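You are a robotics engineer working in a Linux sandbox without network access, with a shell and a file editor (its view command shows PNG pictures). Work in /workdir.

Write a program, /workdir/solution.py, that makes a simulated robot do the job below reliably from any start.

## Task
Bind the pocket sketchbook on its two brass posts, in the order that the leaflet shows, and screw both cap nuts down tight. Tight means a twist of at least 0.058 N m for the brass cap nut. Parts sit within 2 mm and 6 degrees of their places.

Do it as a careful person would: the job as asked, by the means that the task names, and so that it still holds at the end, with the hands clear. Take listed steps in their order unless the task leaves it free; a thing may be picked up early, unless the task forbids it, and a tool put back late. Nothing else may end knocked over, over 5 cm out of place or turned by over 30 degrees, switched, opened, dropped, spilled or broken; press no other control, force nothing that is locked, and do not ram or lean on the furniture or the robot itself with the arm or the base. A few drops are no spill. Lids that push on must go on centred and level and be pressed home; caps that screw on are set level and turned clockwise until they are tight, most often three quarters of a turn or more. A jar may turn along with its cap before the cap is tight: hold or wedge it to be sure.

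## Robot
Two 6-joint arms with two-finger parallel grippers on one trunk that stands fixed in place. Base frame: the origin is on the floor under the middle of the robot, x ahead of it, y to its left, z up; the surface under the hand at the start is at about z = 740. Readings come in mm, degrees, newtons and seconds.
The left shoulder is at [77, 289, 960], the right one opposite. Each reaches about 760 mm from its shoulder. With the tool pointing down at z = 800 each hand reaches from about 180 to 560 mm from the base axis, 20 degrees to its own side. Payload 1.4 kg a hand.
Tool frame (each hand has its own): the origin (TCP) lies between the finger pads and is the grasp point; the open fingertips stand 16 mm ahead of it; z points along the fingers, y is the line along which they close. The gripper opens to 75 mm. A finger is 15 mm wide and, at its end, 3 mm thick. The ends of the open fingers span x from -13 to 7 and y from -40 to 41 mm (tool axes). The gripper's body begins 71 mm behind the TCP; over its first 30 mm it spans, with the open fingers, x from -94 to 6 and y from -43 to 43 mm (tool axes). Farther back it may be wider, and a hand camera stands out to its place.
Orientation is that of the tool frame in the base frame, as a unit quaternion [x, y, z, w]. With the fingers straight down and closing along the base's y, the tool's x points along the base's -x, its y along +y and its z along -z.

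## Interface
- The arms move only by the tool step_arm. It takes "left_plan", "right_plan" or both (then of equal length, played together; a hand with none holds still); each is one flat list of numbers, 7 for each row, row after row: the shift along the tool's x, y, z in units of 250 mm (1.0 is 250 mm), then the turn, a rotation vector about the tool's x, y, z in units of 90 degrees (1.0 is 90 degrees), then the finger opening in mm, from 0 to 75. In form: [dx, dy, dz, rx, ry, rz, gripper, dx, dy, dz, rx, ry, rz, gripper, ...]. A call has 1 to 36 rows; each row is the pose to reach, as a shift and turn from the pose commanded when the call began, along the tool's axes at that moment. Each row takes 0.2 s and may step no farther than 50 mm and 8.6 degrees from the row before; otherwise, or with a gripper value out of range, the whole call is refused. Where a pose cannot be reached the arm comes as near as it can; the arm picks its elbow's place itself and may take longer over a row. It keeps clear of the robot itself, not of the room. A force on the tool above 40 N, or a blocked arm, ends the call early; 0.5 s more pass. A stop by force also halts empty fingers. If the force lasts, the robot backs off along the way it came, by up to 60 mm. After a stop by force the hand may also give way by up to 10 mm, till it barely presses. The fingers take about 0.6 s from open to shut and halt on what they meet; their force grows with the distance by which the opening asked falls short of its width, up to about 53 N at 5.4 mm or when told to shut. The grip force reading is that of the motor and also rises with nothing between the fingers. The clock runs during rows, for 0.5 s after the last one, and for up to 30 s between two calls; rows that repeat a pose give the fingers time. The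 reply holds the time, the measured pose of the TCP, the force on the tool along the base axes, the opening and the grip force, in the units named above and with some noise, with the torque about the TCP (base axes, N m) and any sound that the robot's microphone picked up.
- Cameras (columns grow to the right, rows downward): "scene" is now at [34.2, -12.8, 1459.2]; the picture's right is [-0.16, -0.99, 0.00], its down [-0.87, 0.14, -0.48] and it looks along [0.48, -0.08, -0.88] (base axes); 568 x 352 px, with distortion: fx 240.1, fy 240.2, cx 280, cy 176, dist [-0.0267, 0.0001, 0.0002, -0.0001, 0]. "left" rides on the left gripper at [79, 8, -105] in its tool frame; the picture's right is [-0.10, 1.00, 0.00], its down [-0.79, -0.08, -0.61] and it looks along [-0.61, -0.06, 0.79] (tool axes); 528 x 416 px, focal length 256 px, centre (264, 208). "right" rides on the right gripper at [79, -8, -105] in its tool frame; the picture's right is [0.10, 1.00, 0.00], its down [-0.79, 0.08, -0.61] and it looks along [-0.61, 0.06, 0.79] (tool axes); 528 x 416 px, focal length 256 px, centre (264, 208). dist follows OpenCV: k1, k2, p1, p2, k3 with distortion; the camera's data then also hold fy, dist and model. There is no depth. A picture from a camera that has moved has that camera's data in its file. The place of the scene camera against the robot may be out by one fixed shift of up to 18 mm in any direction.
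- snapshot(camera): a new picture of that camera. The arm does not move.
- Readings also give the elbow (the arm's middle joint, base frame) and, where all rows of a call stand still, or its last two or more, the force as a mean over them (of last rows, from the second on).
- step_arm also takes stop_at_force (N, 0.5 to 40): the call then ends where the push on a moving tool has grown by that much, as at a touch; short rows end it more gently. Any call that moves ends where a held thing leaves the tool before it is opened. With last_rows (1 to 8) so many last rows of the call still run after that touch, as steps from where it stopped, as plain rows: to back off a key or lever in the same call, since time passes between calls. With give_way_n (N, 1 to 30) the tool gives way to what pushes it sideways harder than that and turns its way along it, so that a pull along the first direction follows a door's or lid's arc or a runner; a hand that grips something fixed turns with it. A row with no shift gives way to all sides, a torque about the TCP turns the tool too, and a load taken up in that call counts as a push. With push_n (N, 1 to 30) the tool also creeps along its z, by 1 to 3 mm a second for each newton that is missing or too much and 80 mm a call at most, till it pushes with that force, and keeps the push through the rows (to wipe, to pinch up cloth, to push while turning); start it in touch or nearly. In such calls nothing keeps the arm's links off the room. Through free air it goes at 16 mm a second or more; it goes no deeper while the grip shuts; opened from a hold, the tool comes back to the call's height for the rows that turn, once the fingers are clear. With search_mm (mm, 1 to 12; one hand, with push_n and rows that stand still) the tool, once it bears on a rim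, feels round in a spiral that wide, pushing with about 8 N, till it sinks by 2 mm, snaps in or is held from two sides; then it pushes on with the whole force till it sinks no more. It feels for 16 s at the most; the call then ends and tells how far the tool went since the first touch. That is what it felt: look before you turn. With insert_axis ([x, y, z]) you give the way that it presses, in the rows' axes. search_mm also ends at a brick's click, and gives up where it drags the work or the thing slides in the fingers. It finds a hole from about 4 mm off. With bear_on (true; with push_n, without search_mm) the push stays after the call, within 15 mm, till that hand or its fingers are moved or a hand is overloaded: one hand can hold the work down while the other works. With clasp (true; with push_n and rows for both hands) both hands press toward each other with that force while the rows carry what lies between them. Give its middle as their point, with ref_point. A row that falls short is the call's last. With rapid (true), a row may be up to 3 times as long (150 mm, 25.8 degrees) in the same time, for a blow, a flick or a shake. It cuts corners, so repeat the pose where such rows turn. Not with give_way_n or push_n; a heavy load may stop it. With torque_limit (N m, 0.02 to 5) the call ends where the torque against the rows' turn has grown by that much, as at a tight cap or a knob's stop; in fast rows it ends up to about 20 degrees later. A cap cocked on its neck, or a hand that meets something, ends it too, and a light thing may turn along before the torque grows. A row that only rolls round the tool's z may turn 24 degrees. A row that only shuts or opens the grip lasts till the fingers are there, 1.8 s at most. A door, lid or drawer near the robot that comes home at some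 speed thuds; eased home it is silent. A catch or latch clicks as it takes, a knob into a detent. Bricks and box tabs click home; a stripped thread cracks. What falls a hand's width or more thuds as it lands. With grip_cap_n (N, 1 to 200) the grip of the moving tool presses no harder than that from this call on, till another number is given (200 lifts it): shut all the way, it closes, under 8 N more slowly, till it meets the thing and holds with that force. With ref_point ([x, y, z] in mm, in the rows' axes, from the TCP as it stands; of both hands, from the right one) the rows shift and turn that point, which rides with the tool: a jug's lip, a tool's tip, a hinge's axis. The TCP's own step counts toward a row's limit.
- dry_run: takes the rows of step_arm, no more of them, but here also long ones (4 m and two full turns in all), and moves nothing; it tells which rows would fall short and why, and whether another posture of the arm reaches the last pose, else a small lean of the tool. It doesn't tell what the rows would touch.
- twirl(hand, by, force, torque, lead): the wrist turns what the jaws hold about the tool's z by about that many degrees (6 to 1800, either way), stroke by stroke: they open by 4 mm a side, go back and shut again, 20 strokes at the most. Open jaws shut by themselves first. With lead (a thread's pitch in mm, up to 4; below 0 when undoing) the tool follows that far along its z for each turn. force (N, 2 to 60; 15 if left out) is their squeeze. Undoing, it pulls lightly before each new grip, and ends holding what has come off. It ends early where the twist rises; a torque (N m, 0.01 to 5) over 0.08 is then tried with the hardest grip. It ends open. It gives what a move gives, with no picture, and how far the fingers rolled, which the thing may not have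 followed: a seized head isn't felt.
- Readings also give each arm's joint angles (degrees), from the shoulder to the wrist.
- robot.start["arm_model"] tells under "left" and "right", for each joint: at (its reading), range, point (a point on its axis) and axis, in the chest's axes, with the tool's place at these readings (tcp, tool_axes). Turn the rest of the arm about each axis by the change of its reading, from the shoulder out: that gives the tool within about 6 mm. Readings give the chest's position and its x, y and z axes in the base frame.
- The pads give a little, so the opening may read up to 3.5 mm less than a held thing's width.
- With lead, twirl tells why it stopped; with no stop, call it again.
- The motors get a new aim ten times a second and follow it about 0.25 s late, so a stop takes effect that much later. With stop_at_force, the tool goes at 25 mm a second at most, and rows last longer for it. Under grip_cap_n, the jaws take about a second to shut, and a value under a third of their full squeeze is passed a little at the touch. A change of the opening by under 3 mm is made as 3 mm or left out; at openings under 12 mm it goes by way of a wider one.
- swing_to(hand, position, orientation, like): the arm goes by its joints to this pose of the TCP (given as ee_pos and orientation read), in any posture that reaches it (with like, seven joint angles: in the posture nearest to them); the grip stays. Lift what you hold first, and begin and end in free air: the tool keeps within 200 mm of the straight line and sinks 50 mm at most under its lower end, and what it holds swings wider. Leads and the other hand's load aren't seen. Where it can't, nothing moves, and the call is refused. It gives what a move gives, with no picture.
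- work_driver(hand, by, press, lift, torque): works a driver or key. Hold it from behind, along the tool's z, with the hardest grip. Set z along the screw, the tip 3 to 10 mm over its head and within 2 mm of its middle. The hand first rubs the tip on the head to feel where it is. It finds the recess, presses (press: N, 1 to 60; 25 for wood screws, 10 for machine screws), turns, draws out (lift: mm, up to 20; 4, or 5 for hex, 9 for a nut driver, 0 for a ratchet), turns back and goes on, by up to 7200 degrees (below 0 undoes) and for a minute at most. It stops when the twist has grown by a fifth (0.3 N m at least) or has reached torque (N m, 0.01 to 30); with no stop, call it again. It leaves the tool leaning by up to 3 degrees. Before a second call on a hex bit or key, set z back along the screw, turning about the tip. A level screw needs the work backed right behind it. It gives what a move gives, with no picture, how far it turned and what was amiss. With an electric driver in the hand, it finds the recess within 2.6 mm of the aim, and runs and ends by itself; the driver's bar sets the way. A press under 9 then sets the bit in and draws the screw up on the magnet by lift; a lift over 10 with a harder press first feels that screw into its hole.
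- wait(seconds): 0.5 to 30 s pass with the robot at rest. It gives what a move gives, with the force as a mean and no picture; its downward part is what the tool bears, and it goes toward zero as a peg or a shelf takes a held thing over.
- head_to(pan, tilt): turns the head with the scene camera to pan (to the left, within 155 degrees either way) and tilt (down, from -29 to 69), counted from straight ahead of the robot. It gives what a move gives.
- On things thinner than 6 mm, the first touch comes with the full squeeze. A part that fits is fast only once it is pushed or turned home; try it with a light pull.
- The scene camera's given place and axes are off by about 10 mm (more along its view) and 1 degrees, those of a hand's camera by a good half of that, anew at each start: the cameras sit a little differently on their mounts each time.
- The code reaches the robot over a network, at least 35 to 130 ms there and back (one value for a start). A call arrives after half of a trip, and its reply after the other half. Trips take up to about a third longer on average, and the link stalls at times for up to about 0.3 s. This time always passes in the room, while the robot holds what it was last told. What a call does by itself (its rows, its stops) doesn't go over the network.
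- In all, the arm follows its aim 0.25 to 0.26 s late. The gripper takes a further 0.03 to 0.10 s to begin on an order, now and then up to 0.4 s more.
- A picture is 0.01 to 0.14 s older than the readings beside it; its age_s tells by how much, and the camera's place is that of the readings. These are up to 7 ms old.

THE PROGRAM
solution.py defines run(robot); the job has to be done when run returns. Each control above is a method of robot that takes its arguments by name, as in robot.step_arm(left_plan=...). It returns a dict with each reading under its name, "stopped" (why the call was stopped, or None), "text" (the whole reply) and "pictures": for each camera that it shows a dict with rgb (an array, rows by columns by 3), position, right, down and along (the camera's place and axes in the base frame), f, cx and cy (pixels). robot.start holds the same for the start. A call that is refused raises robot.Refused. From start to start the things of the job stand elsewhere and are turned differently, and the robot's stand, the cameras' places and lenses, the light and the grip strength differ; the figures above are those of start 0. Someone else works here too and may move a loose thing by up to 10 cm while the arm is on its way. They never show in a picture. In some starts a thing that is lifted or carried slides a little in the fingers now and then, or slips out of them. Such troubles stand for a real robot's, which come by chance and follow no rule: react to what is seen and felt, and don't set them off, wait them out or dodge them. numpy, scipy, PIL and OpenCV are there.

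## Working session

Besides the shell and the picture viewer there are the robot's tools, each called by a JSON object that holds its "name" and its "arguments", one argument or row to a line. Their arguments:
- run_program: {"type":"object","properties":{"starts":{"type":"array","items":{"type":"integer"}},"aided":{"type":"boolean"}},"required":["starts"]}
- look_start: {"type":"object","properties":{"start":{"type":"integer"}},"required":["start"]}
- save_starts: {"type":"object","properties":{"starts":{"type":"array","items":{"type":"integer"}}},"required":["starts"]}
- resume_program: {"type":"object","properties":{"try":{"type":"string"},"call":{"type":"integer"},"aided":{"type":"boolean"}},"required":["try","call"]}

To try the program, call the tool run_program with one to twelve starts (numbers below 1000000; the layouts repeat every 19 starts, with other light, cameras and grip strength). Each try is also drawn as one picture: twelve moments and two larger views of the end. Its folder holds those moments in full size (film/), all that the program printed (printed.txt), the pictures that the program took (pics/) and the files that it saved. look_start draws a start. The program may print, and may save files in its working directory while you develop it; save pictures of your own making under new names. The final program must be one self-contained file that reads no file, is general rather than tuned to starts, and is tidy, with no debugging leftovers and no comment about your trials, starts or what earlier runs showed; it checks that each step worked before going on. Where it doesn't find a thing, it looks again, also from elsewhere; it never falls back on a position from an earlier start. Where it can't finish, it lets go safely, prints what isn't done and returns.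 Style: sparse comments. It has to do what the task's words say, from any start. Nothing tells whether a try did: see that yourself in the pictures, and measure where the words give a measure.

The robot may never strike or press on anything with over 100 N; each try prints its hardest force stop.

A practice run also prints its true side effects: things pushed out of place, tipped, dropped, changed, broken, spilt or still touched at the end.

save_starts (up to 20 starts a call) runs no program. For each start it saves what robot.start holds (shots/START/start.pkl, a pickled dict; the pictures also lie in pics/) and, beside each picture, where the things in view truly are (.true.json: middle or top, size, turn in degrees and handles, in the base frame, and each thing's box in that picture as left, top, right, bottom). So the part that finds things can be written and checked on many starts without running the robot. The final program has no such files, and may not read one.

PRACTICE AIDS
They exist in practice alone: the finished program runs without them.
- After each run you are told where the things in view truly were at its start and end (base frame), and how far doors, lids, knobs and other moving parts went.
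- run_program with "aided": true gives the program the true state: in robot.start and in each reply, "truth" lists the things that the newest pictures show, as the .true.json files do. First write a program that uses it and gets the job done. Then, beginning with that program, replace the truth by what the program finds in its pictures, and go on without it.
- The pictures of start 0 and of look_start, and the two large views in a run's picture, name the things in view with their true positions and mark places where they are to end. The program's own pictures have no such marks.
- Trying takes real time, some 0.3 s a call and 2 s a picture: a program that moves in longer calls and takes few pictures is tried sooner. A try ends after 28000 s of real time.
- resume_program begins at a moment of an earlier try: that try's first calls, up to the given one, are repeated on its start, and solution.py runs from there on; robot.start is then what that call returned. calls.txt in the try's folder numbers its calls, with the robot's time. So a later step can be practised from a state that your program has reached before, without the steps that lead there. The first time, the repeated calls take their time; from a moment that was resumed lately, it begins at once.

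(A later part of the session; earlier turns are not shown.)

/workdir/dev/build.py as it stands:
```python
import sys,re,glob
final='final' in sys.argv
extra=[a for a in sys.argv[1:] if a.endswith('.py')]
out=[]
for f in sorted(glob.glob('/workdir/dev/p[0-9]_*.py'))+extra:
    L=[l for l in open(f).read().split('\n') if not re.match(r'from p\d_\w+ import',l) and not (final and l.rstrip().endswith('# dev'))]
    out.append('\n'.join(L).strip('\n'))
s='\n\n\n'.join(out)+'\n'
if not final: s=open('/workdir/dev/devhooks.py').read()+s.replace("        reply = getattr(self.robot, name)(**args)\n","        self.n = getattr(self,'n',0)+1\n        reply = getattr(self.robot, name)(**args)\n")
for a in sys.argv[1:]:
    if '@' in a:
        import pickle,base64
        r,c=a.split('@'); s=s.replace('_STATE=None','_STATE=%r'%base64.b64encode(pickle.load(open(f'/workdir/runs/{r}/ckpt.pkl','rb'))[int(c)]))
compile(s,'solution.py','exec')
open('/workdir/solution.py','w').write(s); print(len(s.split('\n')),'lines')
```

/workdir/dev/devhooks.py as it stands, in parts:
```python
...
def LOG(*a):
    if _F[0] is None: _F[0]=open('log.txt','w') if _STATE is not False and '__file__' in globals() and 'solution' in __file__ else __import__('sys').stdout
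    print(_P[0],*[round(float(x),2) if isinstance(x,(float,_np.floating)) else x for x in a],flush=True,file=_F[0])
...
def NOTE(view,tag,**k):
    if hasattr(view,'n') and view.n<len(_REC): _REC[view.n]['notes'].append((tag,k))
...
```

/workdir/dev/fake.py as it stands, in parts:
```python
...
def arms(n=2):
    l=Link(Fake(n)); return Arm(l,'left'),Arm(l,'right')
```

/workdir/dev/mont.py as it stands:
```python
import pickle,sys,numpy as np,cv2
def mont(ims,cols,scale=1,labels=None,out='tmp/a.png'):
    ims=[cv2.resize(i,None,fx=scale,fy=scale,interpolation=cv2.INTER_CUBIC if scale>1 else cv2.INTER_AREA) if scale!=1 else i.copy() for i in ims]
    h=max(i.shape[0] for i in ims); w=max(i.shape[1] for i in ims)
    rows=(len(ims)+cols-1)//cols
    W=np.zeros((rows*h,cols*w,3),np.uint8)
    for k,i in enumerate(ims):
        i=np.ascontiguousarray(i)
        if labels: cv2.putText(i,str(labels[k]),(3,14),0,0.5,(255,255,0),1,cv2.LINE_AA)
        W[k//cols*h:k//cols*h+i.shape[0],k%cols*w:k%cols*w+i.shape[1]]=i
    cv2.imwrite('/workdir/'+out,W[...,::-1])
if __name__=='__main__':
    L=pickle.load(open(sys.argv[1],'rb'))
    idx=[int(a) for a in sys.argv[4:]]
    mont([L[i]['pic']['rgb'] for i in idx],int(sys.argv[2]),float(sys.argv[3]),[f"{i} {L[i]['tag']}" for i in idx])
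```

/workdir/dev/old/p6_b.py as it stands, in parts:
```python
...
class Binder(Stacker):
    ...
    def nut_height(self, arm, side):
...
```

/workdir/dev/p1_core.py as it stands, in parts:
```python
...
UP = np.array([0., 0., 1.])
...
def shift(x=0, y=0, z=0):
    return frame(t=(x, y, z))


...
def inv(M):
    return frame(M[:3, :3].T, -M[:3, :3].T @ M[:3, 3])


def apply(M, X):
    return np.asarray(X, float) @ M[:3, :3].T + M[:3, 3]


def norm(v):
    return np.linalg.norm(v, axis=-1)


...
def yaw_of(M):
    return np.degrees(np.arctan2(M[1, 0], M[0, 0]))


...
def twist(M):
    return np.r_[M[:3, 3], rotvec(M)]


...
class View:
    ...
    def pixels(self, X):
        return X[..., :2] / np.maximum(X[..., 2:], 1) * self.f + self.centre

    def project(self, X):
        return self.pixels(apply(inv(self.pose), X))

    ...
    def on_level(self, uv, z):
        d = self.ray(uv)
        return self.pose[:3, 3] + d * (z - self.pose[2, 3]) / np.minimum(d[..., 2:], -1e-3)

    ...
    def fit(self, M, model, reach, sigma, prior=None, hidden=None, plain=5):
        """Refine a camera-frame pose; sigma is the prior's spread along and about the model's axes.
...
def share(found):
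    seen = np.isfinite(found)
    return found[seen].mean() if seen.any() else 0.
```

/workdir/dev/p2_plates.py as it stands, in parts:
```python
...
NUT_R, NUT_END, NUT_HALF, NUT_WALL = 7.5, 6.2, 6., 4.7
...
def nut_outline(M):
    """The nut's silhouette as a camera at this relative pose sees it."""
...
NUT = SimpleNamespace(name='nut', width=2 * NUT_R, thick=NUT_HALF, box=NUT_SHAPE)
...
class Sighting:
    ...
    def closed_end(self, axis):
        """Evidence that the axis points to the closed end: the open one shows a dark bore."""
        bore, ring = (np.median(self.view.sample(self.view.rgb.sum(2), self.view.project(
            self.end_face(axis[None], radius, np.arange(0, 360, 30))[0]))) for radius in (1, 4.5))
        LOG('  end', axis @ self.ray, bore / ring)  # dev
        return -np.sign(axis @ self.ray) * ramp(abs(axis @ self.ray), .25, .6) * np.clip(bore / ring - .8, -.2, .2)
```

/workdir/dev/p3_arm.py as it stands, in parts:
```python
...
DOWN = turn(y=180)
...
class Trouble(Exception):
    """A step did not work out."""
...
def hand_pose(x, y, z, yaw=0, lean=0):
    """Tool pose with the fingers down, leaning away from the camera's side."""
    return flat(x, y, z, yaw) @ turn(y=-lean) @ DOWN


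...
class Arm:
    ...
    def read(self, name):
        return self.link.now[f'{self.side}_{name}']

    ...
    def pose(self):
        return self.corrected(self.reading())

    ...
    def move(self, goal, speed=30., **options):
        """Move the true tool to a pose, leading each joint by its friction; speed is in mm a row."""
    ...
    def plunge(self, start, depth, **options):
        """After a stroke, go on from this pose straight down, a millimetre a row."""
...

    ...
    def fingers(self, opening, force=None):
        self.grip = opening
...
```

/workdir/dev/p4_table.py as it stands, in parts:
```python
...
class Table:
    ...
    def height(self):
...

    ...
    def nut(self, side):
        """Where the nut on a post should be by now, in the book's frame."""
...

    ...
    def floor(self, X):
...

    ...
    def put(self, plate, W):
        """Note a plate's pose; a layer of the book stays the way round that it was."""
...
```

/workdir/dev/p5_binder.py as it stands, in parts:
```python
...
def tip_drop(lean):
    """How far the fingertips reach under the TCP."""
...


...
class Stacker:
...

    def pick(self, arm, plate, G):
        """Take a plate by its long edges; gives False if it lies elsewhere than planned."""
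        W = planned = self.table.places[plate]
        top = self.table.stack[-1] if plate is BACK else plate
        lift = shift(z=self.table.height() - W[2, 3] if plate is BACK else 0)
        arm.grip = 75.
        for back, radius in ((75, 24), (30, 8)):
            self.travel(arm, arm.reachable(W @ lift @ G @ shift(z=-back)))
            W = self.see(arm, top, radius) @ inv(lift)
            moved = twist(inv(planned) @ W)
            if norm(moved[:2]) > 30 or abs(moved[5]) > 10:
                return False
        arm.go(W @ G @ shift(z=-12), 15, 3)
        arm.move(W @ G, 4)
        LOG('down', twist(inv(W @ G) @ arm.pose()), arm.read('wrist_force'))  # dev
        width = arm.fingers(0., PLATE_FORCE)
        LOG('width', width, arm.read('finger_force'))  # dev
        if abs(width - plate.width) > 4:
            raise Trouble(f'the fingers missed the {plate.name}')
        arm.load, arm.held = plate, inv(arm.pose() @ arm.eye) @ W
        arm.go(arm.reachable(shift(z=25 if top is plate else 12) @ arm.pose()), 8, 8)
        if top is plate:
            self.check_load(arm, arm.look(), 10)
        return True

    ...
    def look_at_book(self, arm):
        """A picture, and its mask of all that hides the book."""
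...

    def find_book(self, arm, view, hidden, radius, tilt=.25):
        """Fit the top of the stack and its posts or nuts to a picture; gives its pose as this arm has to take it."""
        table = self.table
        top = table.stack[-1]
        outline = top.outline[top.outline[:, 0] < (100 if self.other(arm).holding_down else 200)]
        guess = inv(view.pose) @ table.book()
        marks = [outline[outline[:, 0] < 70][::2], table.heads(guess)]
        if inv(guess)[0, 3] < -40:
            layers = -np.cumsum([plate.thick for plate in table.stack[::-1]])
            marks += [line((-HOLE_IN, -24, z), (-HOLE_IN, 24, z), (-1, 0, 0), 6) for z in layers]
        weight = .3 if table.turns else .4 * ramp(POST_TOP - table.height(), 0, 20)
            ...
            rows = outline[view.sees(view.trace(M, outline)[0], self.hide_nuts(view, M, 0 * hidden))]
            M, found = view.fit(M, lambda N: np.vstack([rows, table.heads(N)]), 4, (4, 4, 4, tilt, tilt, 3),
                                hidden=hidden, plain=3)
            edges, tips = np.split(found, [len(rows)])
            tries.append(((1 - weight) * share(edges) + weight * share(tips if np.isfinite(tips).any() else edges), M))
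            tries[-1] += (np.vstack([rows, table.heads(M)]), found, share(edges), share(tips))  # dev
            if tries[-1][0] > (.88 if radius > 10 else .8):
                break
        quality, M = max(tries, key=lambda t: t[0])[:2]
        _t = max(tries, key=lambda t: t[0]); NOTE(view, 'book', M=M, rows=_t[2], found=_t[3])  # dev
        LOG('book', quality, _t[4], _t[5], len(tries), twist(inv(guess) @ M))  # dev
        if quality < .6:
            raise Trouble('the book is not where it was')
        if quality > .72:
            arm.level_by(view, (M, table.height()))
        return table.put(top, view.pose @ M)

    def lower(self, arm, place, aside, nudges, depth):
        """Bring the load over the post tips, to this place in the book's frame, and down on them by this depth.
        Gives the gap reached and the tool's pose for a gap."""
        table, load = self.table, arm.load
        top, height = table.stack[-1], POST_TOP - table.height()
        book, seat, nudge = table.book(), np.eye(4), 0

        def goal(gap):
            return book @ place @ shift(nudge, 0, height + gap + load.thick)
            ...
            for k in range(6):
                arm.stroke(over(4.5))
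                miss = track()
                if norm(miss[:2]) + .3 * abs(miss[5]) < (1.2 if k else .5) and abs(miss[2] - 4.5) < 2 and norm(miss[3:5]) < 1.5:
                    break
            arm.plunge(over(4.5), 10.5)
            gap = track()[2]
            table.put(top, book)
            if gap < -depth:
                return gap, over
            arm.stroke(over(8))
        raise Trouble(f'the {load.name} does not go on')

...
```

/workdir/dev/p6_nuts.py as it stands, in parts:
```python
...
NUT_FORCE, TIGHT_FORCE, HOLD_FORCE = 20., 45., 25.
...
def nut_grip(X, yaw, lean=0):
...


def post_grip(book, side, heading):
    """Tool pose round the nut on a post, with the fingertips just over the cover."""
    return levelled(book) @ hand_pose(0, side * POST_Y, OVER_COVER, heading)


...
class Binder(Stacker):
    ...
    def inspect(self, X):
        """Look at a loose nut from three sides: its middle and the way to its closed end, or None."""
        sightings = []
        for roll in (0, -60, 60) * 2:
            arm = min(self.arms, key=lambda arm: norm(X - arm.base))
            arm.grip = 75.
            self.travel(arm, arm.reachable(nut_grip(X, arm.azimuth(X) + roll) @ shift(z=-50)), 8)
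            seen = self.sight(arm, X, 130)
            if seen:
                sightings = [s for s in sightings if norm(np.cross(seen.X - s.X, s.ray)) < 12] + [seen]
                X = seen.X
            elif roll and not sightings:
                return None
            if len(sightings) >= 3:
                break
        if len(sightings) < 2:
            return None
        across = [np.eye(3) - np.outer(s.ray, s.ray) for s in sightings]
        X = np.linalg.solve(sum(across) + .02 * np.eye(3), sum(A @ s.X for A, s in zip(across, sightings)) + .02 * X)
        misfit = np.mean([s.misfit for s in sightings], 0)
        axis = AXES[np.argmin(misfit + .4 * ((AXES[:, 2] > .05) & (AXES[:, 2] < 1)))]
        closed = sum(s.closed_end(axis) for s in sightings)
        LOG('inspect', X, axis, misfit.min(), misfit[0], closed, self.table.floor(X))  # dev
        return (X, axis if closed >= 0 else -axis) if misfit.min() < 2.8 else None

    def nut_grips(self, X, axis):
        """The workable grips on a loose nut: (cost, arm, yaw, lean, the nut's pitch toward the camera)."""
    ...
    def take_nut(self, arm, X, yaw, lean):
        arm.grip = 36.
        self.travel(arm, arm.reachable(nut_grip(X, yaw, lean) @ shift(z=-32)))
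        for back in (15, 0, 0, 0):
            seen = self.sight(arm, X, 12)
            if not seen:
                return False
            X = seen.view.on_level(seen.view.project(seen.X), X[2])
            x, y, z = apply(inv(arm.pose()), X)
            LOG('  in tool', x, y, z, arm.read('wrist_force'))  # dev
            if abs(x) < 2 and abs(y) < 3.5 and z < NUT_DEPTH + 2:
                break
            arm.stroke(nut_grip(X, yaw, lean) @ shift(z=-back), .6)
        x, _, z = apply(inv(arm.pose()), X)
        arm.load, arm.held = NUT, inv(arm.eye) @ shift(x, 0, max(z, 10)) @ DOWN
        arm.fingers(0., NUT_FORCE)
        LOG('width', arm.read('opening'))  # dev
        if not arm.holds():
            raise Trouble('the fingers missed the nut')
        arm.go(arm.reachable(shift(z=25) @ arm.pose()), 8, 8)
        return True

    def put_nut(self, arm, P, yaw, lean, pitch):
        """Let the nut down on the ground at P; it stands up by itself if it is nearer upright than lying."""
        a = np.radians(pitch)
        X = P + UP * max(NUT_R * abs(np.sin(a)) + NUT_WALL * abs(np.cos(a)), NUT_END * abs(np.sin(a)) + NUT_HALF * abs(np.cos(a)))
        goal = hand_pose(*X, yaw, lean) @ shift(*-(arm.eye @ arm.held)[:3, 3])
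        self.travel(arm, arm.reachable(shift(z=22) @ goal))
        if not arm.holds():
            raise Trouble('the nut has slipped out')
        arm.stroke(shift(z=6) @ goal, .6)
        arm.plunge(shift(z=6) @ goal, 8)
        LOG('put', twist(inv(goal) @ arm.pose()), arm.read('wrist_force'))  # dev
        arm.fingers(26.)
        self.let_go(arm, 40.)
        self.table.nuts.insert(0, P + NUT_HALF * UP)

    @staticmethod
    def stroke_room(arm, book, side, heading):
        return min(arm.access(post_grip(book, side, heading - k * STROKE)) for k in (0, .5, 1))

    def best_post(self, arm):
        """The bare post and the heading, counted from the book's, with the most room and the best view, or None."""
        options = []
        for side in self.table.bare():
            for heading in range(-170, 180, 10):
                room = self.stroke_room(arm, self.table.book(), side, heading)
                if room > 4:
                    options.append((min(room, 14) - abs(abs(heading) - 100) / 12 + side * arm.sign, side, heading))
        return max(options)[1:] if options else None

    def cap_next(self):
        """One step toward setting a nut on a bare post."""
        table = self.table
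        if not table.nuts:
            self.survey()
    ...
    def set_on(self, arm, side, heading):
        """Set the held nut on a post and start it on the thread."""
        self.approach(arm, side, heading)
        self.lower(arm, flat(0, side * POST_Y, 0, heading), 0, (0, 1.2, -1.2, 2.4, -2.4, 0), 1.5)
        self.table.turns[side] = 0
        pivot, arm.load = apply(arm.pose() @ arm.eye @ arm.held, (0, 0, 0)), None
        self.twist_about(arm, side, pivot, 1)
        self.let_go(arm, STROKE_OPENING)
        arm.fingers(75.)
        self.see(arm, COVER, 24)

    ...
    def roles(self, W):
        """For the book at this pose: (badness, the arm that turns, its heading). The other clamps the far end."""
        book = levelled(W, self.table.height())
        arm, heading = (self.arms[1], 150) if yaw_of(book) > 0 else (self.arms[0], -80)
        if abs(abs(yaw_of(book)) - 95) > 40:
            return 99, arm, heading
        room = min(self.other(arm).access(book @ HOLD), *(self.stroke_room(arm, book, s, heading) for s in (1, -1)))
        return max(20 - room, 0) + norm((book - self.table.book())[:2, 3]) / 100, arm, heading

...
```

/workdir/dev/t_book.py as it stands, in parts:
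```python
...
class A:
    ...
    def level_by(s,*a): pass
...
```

View /workdir/tmp/a.png

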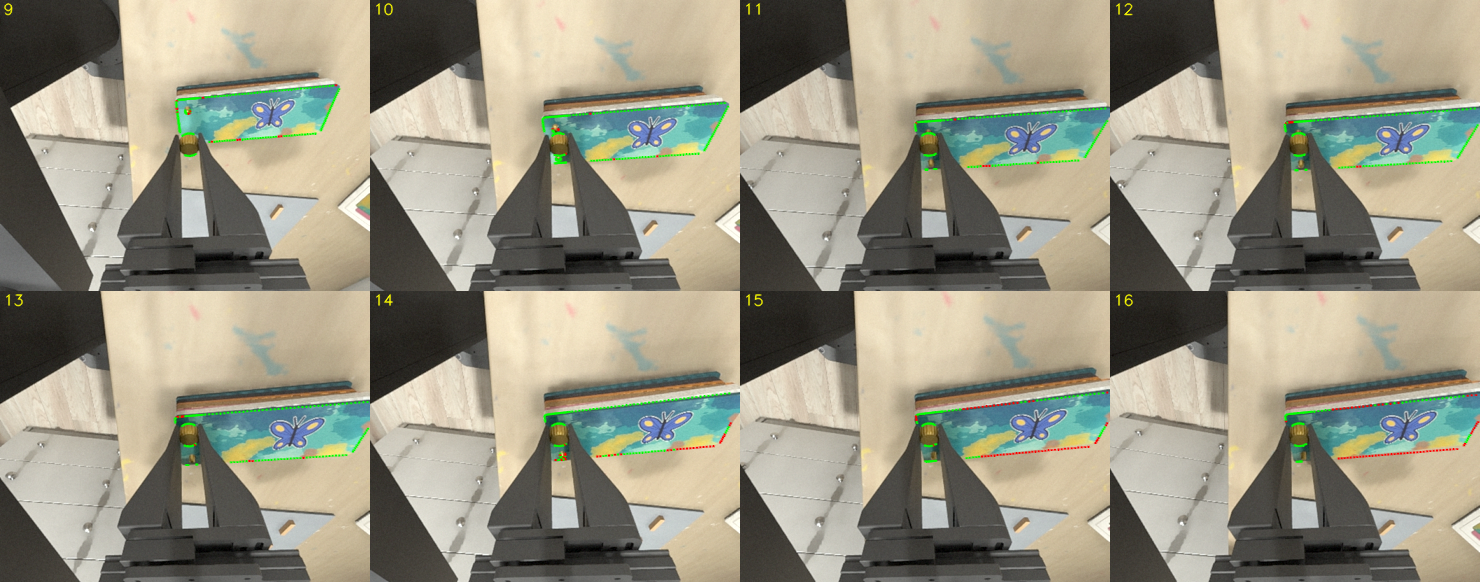

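View /workdir/runs/029_start2/film.png

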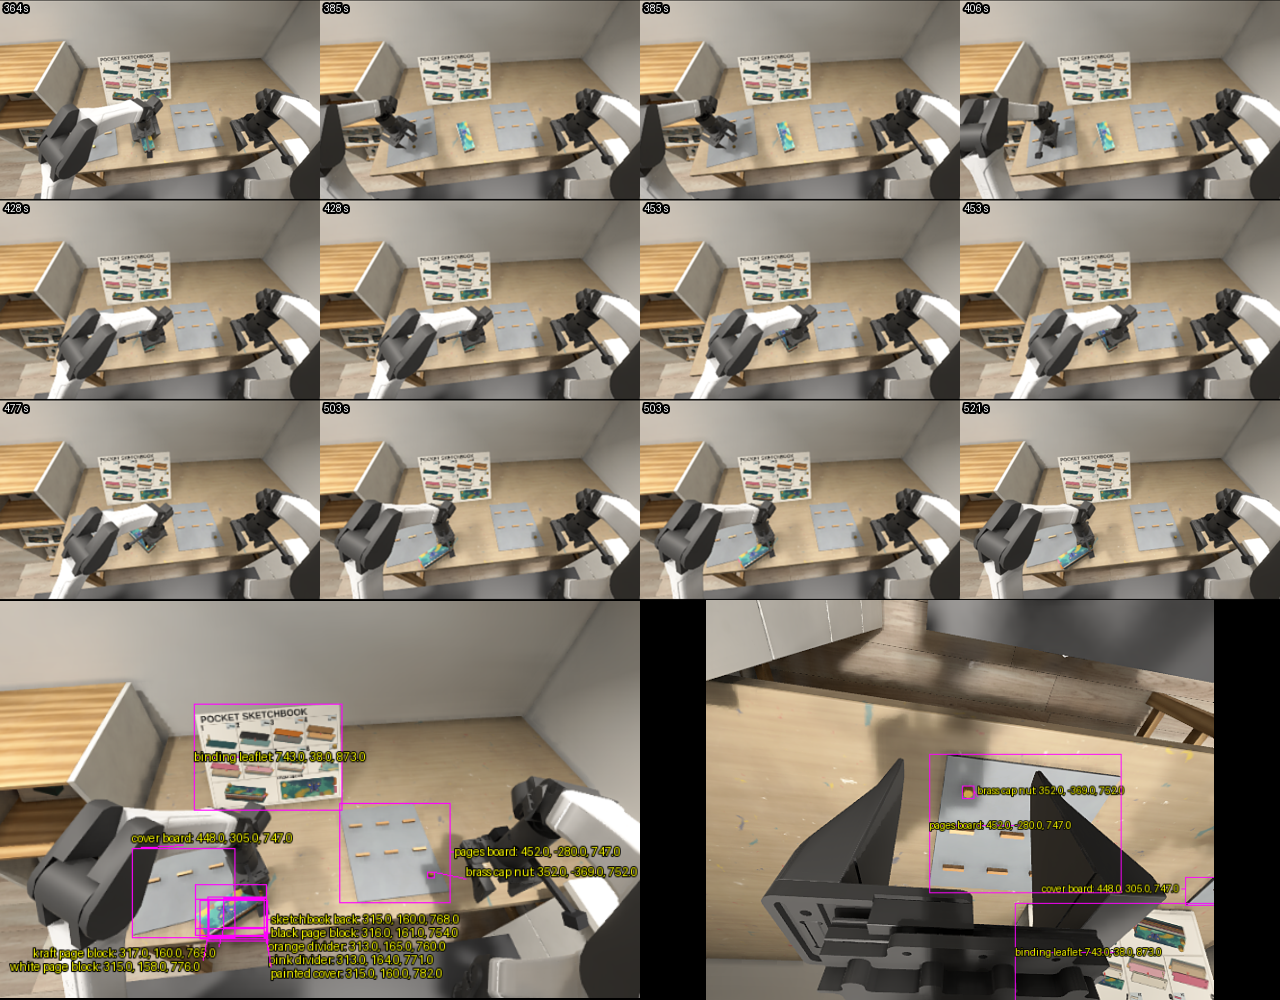

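```bash
cd /workdir; grep -v "  level" runs/029_start2/log.txt | cut -c1-200 | sed -n 15,40p; python3 dev/rec.py 029_start2 3 3 210,130,370,260 10-15
```

```text
p6 c239 sight 0.77 0.77 [368.09 282.6  754.86] 0.44 1
p6 c239   in tool 0.22 0.9 11.46 [-0.3, 0.3, 0.7]
p6 c239 width 14.8
p7 c245 held nut 1.0 18 [-1.13 -0.07 11.81]
p7 c245 book 0.96 0.97 0.92 1 [-2.99 -3.63 -0.9  -1.11  0.24  0.23]
p8 c247 held nut 0.94 18 [-1.36 -0.08 12.03]
p8 c247 book 0.88 0.95 0.5 1 [ 3.25  1.43  1.74 -0.07  1.   -0.16]
p9 c249 held nut 1.0 18 [-1.48 -0.03 12.16]
p9 c249 book 0.9 0.93 0.69 1 [-0.49 -0.12  0.05 -0.11  0.15  0.08]
p10 c251 held nut 0.94 18 [-1.15 -0.09 12.  ]
p10 c251 book 0.96 0.98 0.83 1 [-1.83 -1.2   1.09 -0.39  0.39 -0.25]
p11 c253 held nut 1.0 19 [-0.95 -0.13 11.81]
p11 c253 track 0.96 135 [ 0.14 -0.31  0.06  0.  ] E [-1.02  0.3   6.12  0.41  0.46  0.22] [-1.4, 1.1, -0.2]
p12 c255 held nut 1.0 18 [-0.99 -0.11 11.78]
p12 c255 track 0.94 131 [-0.15  0.13  0.26 -0.02] E [-0.18  0.37  4.03  0.21  0.24  0.02] [-0.4, -0.8, 0.6]
p13 c257 held nut 0.95 19 [-0.34 -0.13 11.61]
p13 c257 track 0.93 123 [ 0.71 -0.36  0.25  0.18] E [-0.55 -0.07 -1.42  0.27  0.07 -0.26] [0.9, -2.0, 4.2]
p14 c260 held nut 0.95 19 [ 0.   -0.06 11.38]
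p14 c260 book 0.72 0.75 0.54 5 [-3.31 -4.57  2.32  0.05  0.08  3.04]
p15 c262 held nut 0.95 19 [ 0.18  0.08 11.14]
p15 c262 track 0.53 131 [ 0.91 -3.99  0.11  1.91] E [-2.66 -1.08  4.08  0.04 -0.21 -1.93] [1.0, -0.8, -0.6]
p16 c264 held nut 1.0 18 [ 0.4   0.13 10.94]
p16 c264 track 0.48 126 [-0.43 -1.44  0.22  1.23] E [-2.66 -0.21  4.07 -0.19  0.17 -1.21] [-0.8, 1.5, 0.2]
p17 c266 held nut 1.0 19 [ 0.69  0.12 10.65]
p17 c266 track 0.48 130 [-0.17 -2.53 -0.04  1.25] E [-2.69 -0.23  4.06 -0.14  0.13 -1.28] [0.6, -1.4, -0.7]
p18 c268 held nut 1.0 19 [ 0.87  0.11 10.5 ]
```

View /workdir/tmp/a.png

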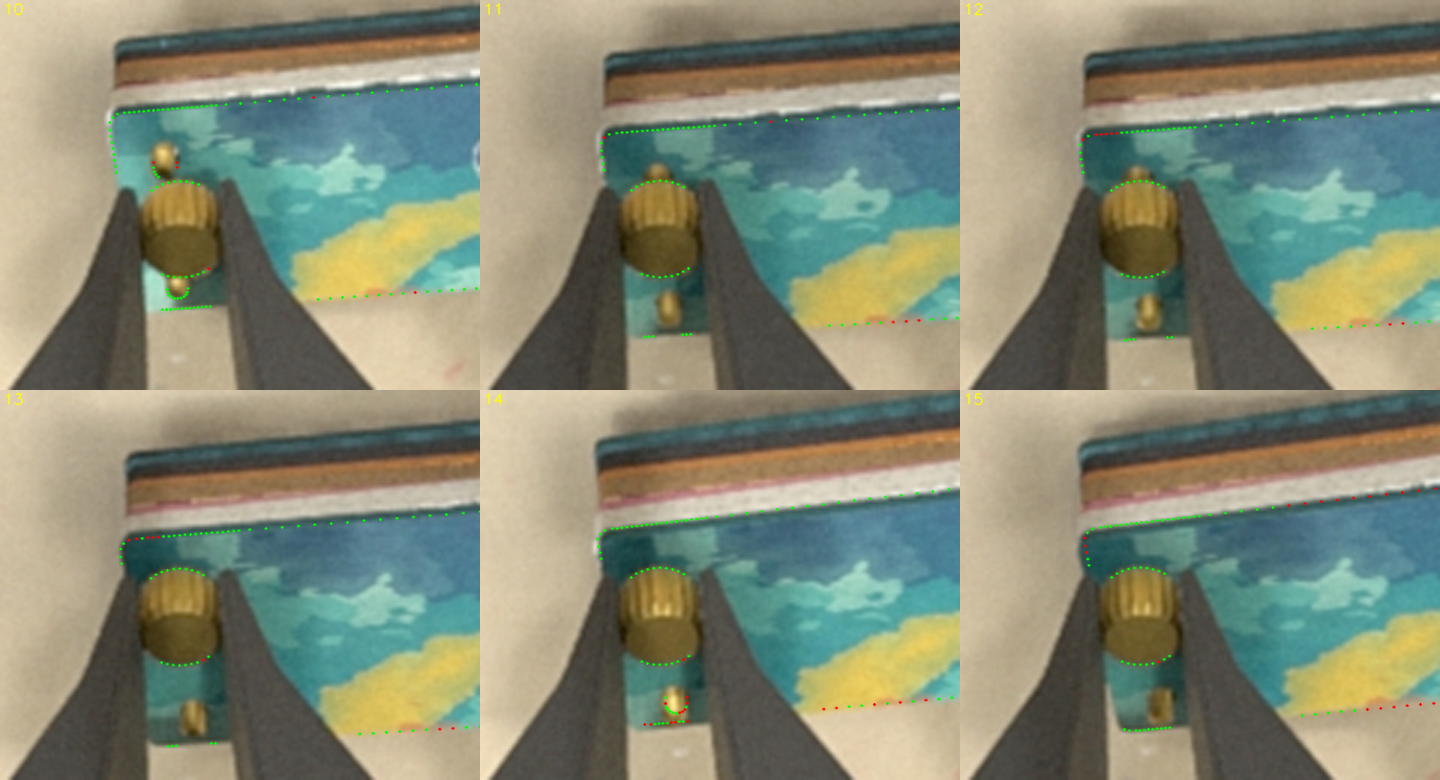

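```bash
cd /workdir; cat > dev/ed.py <<'E'
class Ed:
    def __init__(s,f): s.f='/workdir/dev/'+f; s.s=open(s.f).read()
    def sub(s,a,b):
        assert s.s.count(a)==1,(s.f,a,s.s.count(a)); s.s=s.s.replace(a,b); return s
    def between(s,a,b,new):
        assert s.s.count(a)==1,(s.f,a,s.s.count(a))
        i=s.s.index(a); j=s.s.index(b,i) if b else len(s.s); s.s=s.s[:i]+new+s.s[j:]; return s
    def save(s): open(s.f,'w').write(s.s)
E
cd dev; python3 - <<'E'
from ed import Ed
e=Ed('p5_binder.py')
e.sub('''    def find_book(self, arm, view, hidden, radius, tilt=.25):
        """Fit the top of the stack and its posts or nuts to a picture; gives its pose as this arm has to take it."""
''','''    def fit_book(self, arm, view, hidden, radius, tilt):
        """Fit the top of the stack and its posts or nuts to a picture: (quality, camera-frame pose)."""
''')
e.between('''        quality, M = max(tries, key=lambda t: t[0])[:2]''','''    def lower(''','''        _t = max(tries, key=lambda t: t[0]); NOTE(view, 'book', M=_t[1], rows=_t[2], found=_t[3])  # dev
        LOG('book', _t[0], _t[4], _t[5], len(tries), twist(inv(guess) @ _t[1])); tries = [t[:2] for t in tries]  # dev
        return max(tries, key=lambda t: t[0])

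    def find_book(self, arm, view, hidden, radius, tilt=.25):
        """Measure the book; gives its pose as this arm has to take it."""
        table = self.table
        quality, M = self.fit_book(arm, view, hidden, radius, tilt)
        if quality < .6:
            raise Trouble('the book is not where it was')
        if quality > .75:
            arm.level_by(view, (M, table.height()))
        return table.put(table.stack[-1], view.pose @ M)

    def is_fast(self, arm, post):
        """Pull lightly: tells whether the post at this place of the book comes along with the held nut."""
        start, marks = arm.pose(), []
        for rise in (0, 7):
            arm.move(shift(z=rise) @ start, 3)
            view, hidden = self.look_at_book(arm)
            marks.append(view.pixels(apply(self.fit_book(arm, view, hidden, 14, 1.5)[1], post)))
        LOG('pull', marks[1] - marks[0], (arm.pose() - start)[:3, 3], arm.read('wrist_force'))  # dev
        if norm(marks[1] - marks[0]) > 3.5:
            return False
        arm.move(start, 3)
        return True

''')
e.sub('''            if gap < -depth:
''','''            if gap < -depth or load is NUT and self.is_fast(arm, place[:3, 3]):
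''')
e.between('''    @staticmethod
    def check_nut''','''    def pick(''','''    @staticmethod
    def check_nut(arm, view):
        starts = [arm.held @ shift(x) for x in (0, -2.5, 2.5)]
        fits = [view.fit(M, nut_outline, 3, (3, .3, .05, .1, .1, .1), plain=3) for M in starts]
        M, found = max(fits, key=lambda f: np.nansum(f[1]) - norm((f[0] - arm.held)[:3, 3]))
        NOTE(view, 'held', M=M, rows=nut_outline(M), found=found)  # dev
        LOG('held nut', share(found), np.isfinite(found).sum(), (arm.eye @ M)[:3, 3], 'free', (arm.eye @ view.fit(M, nut_outline, 3, (9, .3, 9, .1, .1, .1), plain=3)[0])[:3, 3])  # dev
        if share(found) > .6:
            arm.held = M

''')
e.save()
e=Ed('p6_nuts.py')
e.between('''        x, _, z = apply(inv(arm.pose()), X)
        arm.load''','''        arm.fingers(0., NUT_FORCE)''','''        # With the fingertips on the ground, the nut's depth in the fingers is known.
        arm.plunge(nut_grip(X, yaw, lean), 4)
        LOG('  touch', apply(inv(arm.pose()), X), arm.read('wrist_force'))  # dev
        arm.load, arm.held = NUT, inv(arm.eye) @ shift(z=tip_drop(0) - NUT_HALF) @ DOWN
''')
e.sub('''(0, 1.2, -1.2, 2.4, -2.4, 0), 1.5)''','''(0, 1.2, -1.2, 2.4, -2.4, 0), 1)''')
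e.save()
E
cd ..; python3 dev/build.py 015_start2@218
```

```text
1785 lines
```

{"name": "resume_program", "arguments": {
  "try": "015_start2",
  "call": 218,
  "aided": true
}}

```text
start 2: the program ran to its end; ended at 645 s after 153 calls; force stops 0; side effects: none; picture: runs/030_start2/film.png
truly, at the start (base frame, mm): sketchbook back middle [397.0, 15.0, 762.0], turned 14.0 degrees; black page block middle [481.0, -365.0, 759.0], turned 0.0 degrees; orange divider middle [481.0, 310.0, 756.0], turned 9.0 degrees; kraft page block middle [462.0, 393.0, 759.0], turned 9.0 degrees; pink divider middle [486.0, -280.0, 756.0], turned 0.0 degrees; white page block middle [484.0, -195.0, 759.0], turned 180.0 degrees; painted cover middle [491.0, 226.0, 757.0], turned 9.0 degrees; brass cap nut middle [370.0, 283.0, 752.0], turned 169.0 degrees; brass cap nut middle [352.0, -369.0, 752.0], turned -145.0 degrees; pages board middle [452.0, -280.0, 747.0], turned -90.0 degrees; cover board middle [448.0, 305.0, 747.0], turned -81.0 degrees
truly, at the end (base frame, mm): sketchbook back middle [361.0, 13.0, 762.0], turned 123.0 degrees; black page block middle [362.0, 12.0, 748.0], turned 123.0 degrees; orange divider middle [358.0, 17.0, 753.0], turned 123.0 degrees; kraft page block middle [362.0, 12.0, 759.0], turned 123.0 degrees; pink divider middle [359.0, 17.0, 764.0], turned 123.0 degrees; white page block middle [361.0, 12.0, 769.0], turned 124.0 degrees; painted cover middle [361.0, 14.0, 775.0], turned 123.0 degrees; brass cap nut middle [384.0, -54.0, 788.0], turned 134.0 degrees; brass cap nut middle [413.0, -35.0, 788.0], turned 30.0 degrees; cover board middle [448.0, 305.0, 747.0], turned -81.0 degrees; pages board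 middle [452.0, -280.0, 747.0], turned -90.0 degrees
Starting over from a new look: there is no place to hold the book.
Starting over from a new look: there is no place to hold the book.
Starting over from a new look: there is no place to hold the book.
Not done: 2 of the 2 nuts not tight.
```

```bash
cd /workdir; grep -v "  level" runs/030_start2/log.txt | cut -c1-200 | head -100
```

```text
 CKPT 218 t 364.3
p0 c221 sight 1.11 1.11 [370.65 283.23 750.53] 3.21 5
p1 c225 sight 0.88 0.95 [371.2  280.15 750.35] 3.13 4
p2 c229 sight 0.77 0.77 [368.58 285.15 750.07] 5.65 4
p2 c229   end -0.89 1.04
p2 c229   end -0.88 0.99
p2 c229   end -0.88 0.96
p2 c229 inspect [368.65 283.12 754.85] [0. 0. 1.] 0.95 0.95 0.55 746.0
p3 c233 sight 1.2 1.2 [368.32 281.91 754.7 ] 1.27 1
p3 c233   in tool 2.42 -0.55 44.04 [0.4, -0.3, 0.7]
p4 c235 sight 0.97 0.97 [368.41 282.22 754.39] 0.58 1
p4 c235   in tool 3.47 1.42 28.53 [-0.1, -0.4, 0.7]
p5 c237 sight 0.64 0.64 [368.09 282.17 754.68] 0.18 1
p5 c237   in tool 2.22 1.5 12.38 [0.3, 0.3, 1.4]
p6 c239 sight 0.84 0.84 [367.86 282.92 754.94] 0.76 1
p6 c239   in tool 1.62 1.65 11.5 [-0.4, -0.5, 0.6]
p6 c239   touch [0.97 1.02 9.05] [-0.9, -0.3, 1.2]
p6 c239 width 14.8
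p7 c246 held nut 1.0 18 [ 0.53 -0.01 10.  ] free [-0.85 -0.07 11.82]
p7 c246 book 0.93 0.95 0.81 1 [-2.8  -3.54 -0.48 -0.7   0.36  0.12]
p8 c248 held nut 0.94 18 [ 0.45  0.05 10.01] free [-1.24 -0.14 12.17]
p8 c248 book 0.87 0.95 0.38 5 [ 2.83  1.68  1.08 -0.13  0.61  0.05]
p9 c250 held nut 1.0 18 [ 0.44  0.13 10.01] free [-0.79  0.11 11.65]
p9 c250 book 0.9 0.96 0.54 1 [-0.69 -0.63  0.42 -0.28  0.19 -0.11]
p10 c252 held nut 0.94 18 [ 0.57  0.26 10.01] free [1.41 0.32 8.9 ]
p10 c252 book 0.95 0.97 0.83 1 [-1.2  -1.06  0.82 -0.39  0.38 -0.14]
p11 c254 held nut 1.0 17 [ 0.62  0.2  10.01] free [0.88 0.2  9.67]
p11 c254 track 0.94 126 [0.56 0.96 0.12 0.04] E [-1.28  0.85  3.6   0.3   0.52 -0.08] [-4.6, 3.9, 0.7]
p12 c256 held nut 1.0 19 [ 0.59  0.2  10.01] free [0.99 0.26 9.48]
p12 c256 track 0.95 135 [-0.99 -0.98  0.37 -0.1 ] E [-0.39  1.86  4.57  0.28  0.19  0.12] [0.2, -0.6, 1.0]
p13 c258 held nut 0.88 17 [ 0.6   0.22 10.01] free [1.24 0.27 9.2 ]
p13 c258 track 0.95 131 [ 0.93  0.29 -0.15 -0.02] E [ 1.02  0.05  5.3   0.38  0.19 -0.07] [-0.3, 1.4, 1.4]
p14 c260 held nut 1.0 17 [ 0.84  0.11 10.  ] free [1.14 0.04 9.61]
p14 c260 track 0.93 121 [-0.7  -1.01 -0.03  0.36] E [-1.02  0.03 -0.77  0.31  0.32 -0.6 ] [0.0, -0.3, 3.0]
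p15 c262 held nut 1.0 18 [ 0.84  0.06 10.  ] free [0.95 0.03 9.87]
p15 c262 book 0.88 0.95 0.46 1 [ 0.25 -0.83  0.25 -0.57  0.19 -0.7 ]
p16 c264 held nut 1.0 18 [ 0.84 -0.02 10.  ] free [ 1.2  -0.06  9.54]
p16 c264 book 0.86 0.93 0.46 5 [ 0.52  0.35  1.82 -0.3   0.52 -0.74]
p16 c264 pull [ 0.04 -0.11] [0.2 0.8 1.4] [-0.4, 0.0, -2.2]
p16 c264   twist [0.02] -0.45 [1.5, -1.9, -0.6] [-0.21  2.36 -0.94]
p17 c270 see painted cover 0.78 0.0 [ 7.48 -1.48  0.24 -0.18  0.15 -0.37]
p17 c270 CKPT 270 t 452.9
p18 c273 sight 0.95 0.95 [ 405.07 -329.69  751.91] 63.12 3
p19 c277 sight 0.95 0.95 [ 404.97 -328.19  751.33] 1.61 4
p20 c281 sight 1.53 1.73 [ 400.44 -327.1   750.92] 4.68 5
p20 c281   end -0.78 0.99
p20 c281   end -0.91 0.99
p20 c281   end -0.91 1.01
p20 c281 inspect [ 402.52 -328.53  753.85] [0. 0. 1.] 1.21 1.21 0.58 746.0
p21 c285 sight 1.37 1.37 [ 401.84 -326.99  753.36] 1.75 1
p21 c285   in tool 0.08 0.4 43.03 [-0.8, 0.6, 0.2]
p22 c287 sight 1.0 1.0 [ 401.62 -327.69  753.34] 0.9 1
p22 c287   in tool 0.76 -1.55 26.93 [1.1, 0.0, 1.1]
p23 c289 sight 0.99 0.99 [ 401.15 -327.85  753.76] 0.3 1
p23 c289   in tool 0.49 -0.81 11.77 [-0.1, 0.5, 0.5]
p23 c289   touch [ 0.43 -0.67  8.97] [1.1, 0.5, 2.8]
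p23 c289 width 14.8
p24 c297 held nut 1.0 19 [-0.05 -0.05 10.  ] free [-0.07 -0.07 10.03]
p24 c297 book 0.97 0.98 0.95 1 [-9.01 11.87  3.11 -0.96  1.35 -1.19]
p25 c299 held nut 1.0 19 [ 0.02 -0.1  10.  ] free [-0.27 -0.1  10.47]
p25 c299 book 1.0 1.0 1.0 1 [-0.92 -1.51  0.98  1.13  0.27 -0.3 ]
p26 c301 held nut 0.95 19 [ 0.06 -0.1  10.  ] free [-0.03 -0.1  10.15]
p26 c301 book 0.98 1.0 0.92 1 [ 0.56 -1.28 -0.18  0.24 -0.01 -0.3 ]
p27 c303 held nut 0.94 18 [-0.03 -0.2  10.  ] free [ 0.33 -0.27  9.43]
p27 c303 book 0.9 0.98 0.71 1 [-0.37 -0.38  0.99  0.32  0.17  0.07]
p28 c305 held nut 1.0 18 [-0.03 -0.27 10.  ] free [ 1.53 -0.28  7.34]
p28 c305 track 1.0 128 [-0.27  0.24 -0.25  0.05] E [-1.28 -2.28  4.67 -0.2   0.35 -0.1 ] [-0.9, 0.4, 1.1]
p29 c307 held nut 0.83 18 [-0.08 -0.32 10.  ] free [ 0.88 -0.34  8.45]
p29 c307 track 0.99 126 [ 0.42 -0.05  0.13 -0.05] E [ 0.93 -1.59  4.26 -0.14 -0.04  0.23] [-0.8, 0.1, 0.2]
p30 c309 held nut 0.94 18 [ 0.13 -0.25 10.  ] free [ 1.41 -0.32  7.59]
p30 c309 track 1.0 127 [ 0.02 -0.14 -0.03 -0.02] E [-0.47 -1.05  3.82 -0.05 -0.04 -0.01] [0.1, -0.3, 0.3]
p31 c311 held nut 0.89 18 [-0.21 -0.23  9.99] free [ 1.21 -0.31  7.69]
p31 c311 track 0.98 113 [-0.   -0.72 -0.26  0.57] E [ 0.74  0.04 -2.29  0.2  -0.1  -0.64] [-1.0, -0.5, 3.3]
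p31 c311   twist [0.02] -0.6 [-1.5, -0.3, 0.4] [-1.78  0.77 -1.67]
p32 c316 see painted cover 0.94 0.26 [139.43   3.23  -0.77  -0.16  -1.31 179.99]
p32 c316 CKPT 316 t 535.5
p32 c316 relocate back 65.85 right 70.0 [ 0. -6.  0.] to [389.5  -44.76 744.  ] 120.0
p33 c318 see painted cover 0.97 0.32 [ 138.86    2.33   -2.06   -0.35    1.12 -179.81]
p34 c321 see painted cover 0.94 0.31 [ 137.64    2.69   -1.93   -1.19    1.27 -179.68]
p34 c321 down [ 0.31 -1.61 -2.11  0.35  0.33 -0.04] [-3.5, -2.6, 2.3]
p34 c321 width 54.9 27.9
p35 c333 see painted cover 0.97 0.1 [136.73  -0.16   0.05  -0.55  -0.36 179.55]
p35 c333 CKPT 333 t 567.9
p35 c333 TROUBLE there is no place to hold the book
p35 c333 tighten < next_step < run
p43 c352   found painted cover [359.  17. 778.] 0.92
p43 c352 nuts 0.19@435,-292 0.18@436,-265 0.18@438,-206 0.17@432,-378 0.16@442,-31 0.16@420,372
p43 c352 CKPT 352 t 604.8
p43 c352 TROUBLE there is no place to hold the book
p43 c352 tighten < next_step < run
p51 c370   found painted cover [359.  17. 778.] 0.92
p51 c370 nuts 0.19@435,-292 0.19@436,-266 0.18@438,-207 0.17@432,-378 0.16@433,-350 0.16@441,-30
p51 c370 CKPT 370 t 638.6
p51 c370 TROUBLE there is no place to hold the book
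p51 c370 tighten < next_step < run
```

```bash
cd /workdir/dev; python3 - <<'E'
from ed import Ed
e=Ed('p6_nuts.py')
e.sub("(self.arms[1], 150) if yaw_of(book) > 0 else (self.arms[0], -80)","(self.arms[1], -80) if yaw_of(book) > 0 else (self.arms[0], 150)")
e.sub('''        closed = sum(s.closed_end(axis) for s in sightings)
''','''        closed = sum(s.closed_end(axis) for s in sightings)
        LOG('triangulated', X)  # dev
        X[2] = np.clip(self.table.floor(X) + nut_height(np.degrees(np.arccos(axis[2]))), X[2] - 4, X[2] + 1)
        X[:2] = np.mean([s.view.on_level(s.view.project(s.X), X[2]) for s in sightings], 0)[:2]
''')
e.sub('''def post_grip(''','''def nut_height(pitch):
    """How high the middle of a nut with this pitch is over the ground."""
    across, along = abs(np.sin(np.radians(pitch))), abs(np.cos(np.radians(pitch)))
    return max(NUT_R * across + NUT_WALL * along, NUT_END * across + NUT_HALF * along)


def post_grip(''')
e.between('''        a = np.radians(pitch)
''','''        goal = hand_pose(*X''','')
e.sub("goal = hand_pose(*X, yaw, lean) @","goal = hand_pose(*P + nut_height(pitch) * UP, yaw, lean) @")
e.save()
E
cd ..; python3 dev/build.py 015_start2@218
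```

```text
1792 lines
```

{"name": "resume_program", "arguments": {
  "try": "015_start2",
  "call": 218,
  "aided": true
}}

```text
start 2: the program ran to its end; ended at 1457 s after 633 calls; force stops 0; side effects: none; picture: runs/031_start2/film.png
truly, at the start (base frame, mm): sketchbook back middle [397.0, 15.0, 762.0], turned 14.0 degrees; black page block middle [481.0, -365.0, 759.0], turned 0.0 degrees; orange divider middle [481.0, 310.0, 756.0], turned 9.0 degrees; kraft page block middle [462.0, 393.0, 759.0], turned 9.0 degrees; pink divider middle [486.0, -280.0, 756.0], turned 0.0 degrees; white page block middle [484.0, -195.0, 759.0], turned 180.0 degrees; painted cover middle [491.0, 226.0, 757.0], turned 9.0 degrees; brass cap nut middle [370.0, 283.0, 752.0], turned 169.0 degrees; brass cap nut middle [352.0, -369.0, 752.0], turned -145.0 degrees; pages board middle [452.0, -280.0, 747.0], turned -90.0 degrees; cover board middle [448.0, 305.0, 747.0], turned -81.0 degrees
truly, at the end (base frame, mm): sketchbook back middle [332.0, 37.0, 762.0], turned 102.0 degrees; black page block middle [332.0, 37.0, 748.0], turned 102.0 degrees; orange divider middle [331.0, 42.0, 753.0], turned 102.0 degrees; kraft page block middle [332.0, 37.0, 759.0], turned 102.0 degrees; pink divider middle [331.0, 42.0, 764.0], turned 102.0 degrees; white page block middle [332.0, 36.0, 770.0], turned 102.0 degrees; painted cover middle [331.0, 37.0, 776.0], turned 102.0 degrees; brass cap nut middle [329.0, -34.0, 784.0], turned -112.0 degrees; brass cap nut middle [362.0, -27.0, 784.0], turned 163.0 degrees; cover board middle [448.0, 305.0, 747.0], turned -81.0 degrees; pages board middle [452.0, -279.0, 747.0], turned -90.0 degrees
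A nut is down on the cover and tight at 0.30 N m.
A nut is down on the cover and tight at 0.19 N m.
The sketchbook is bound.
```

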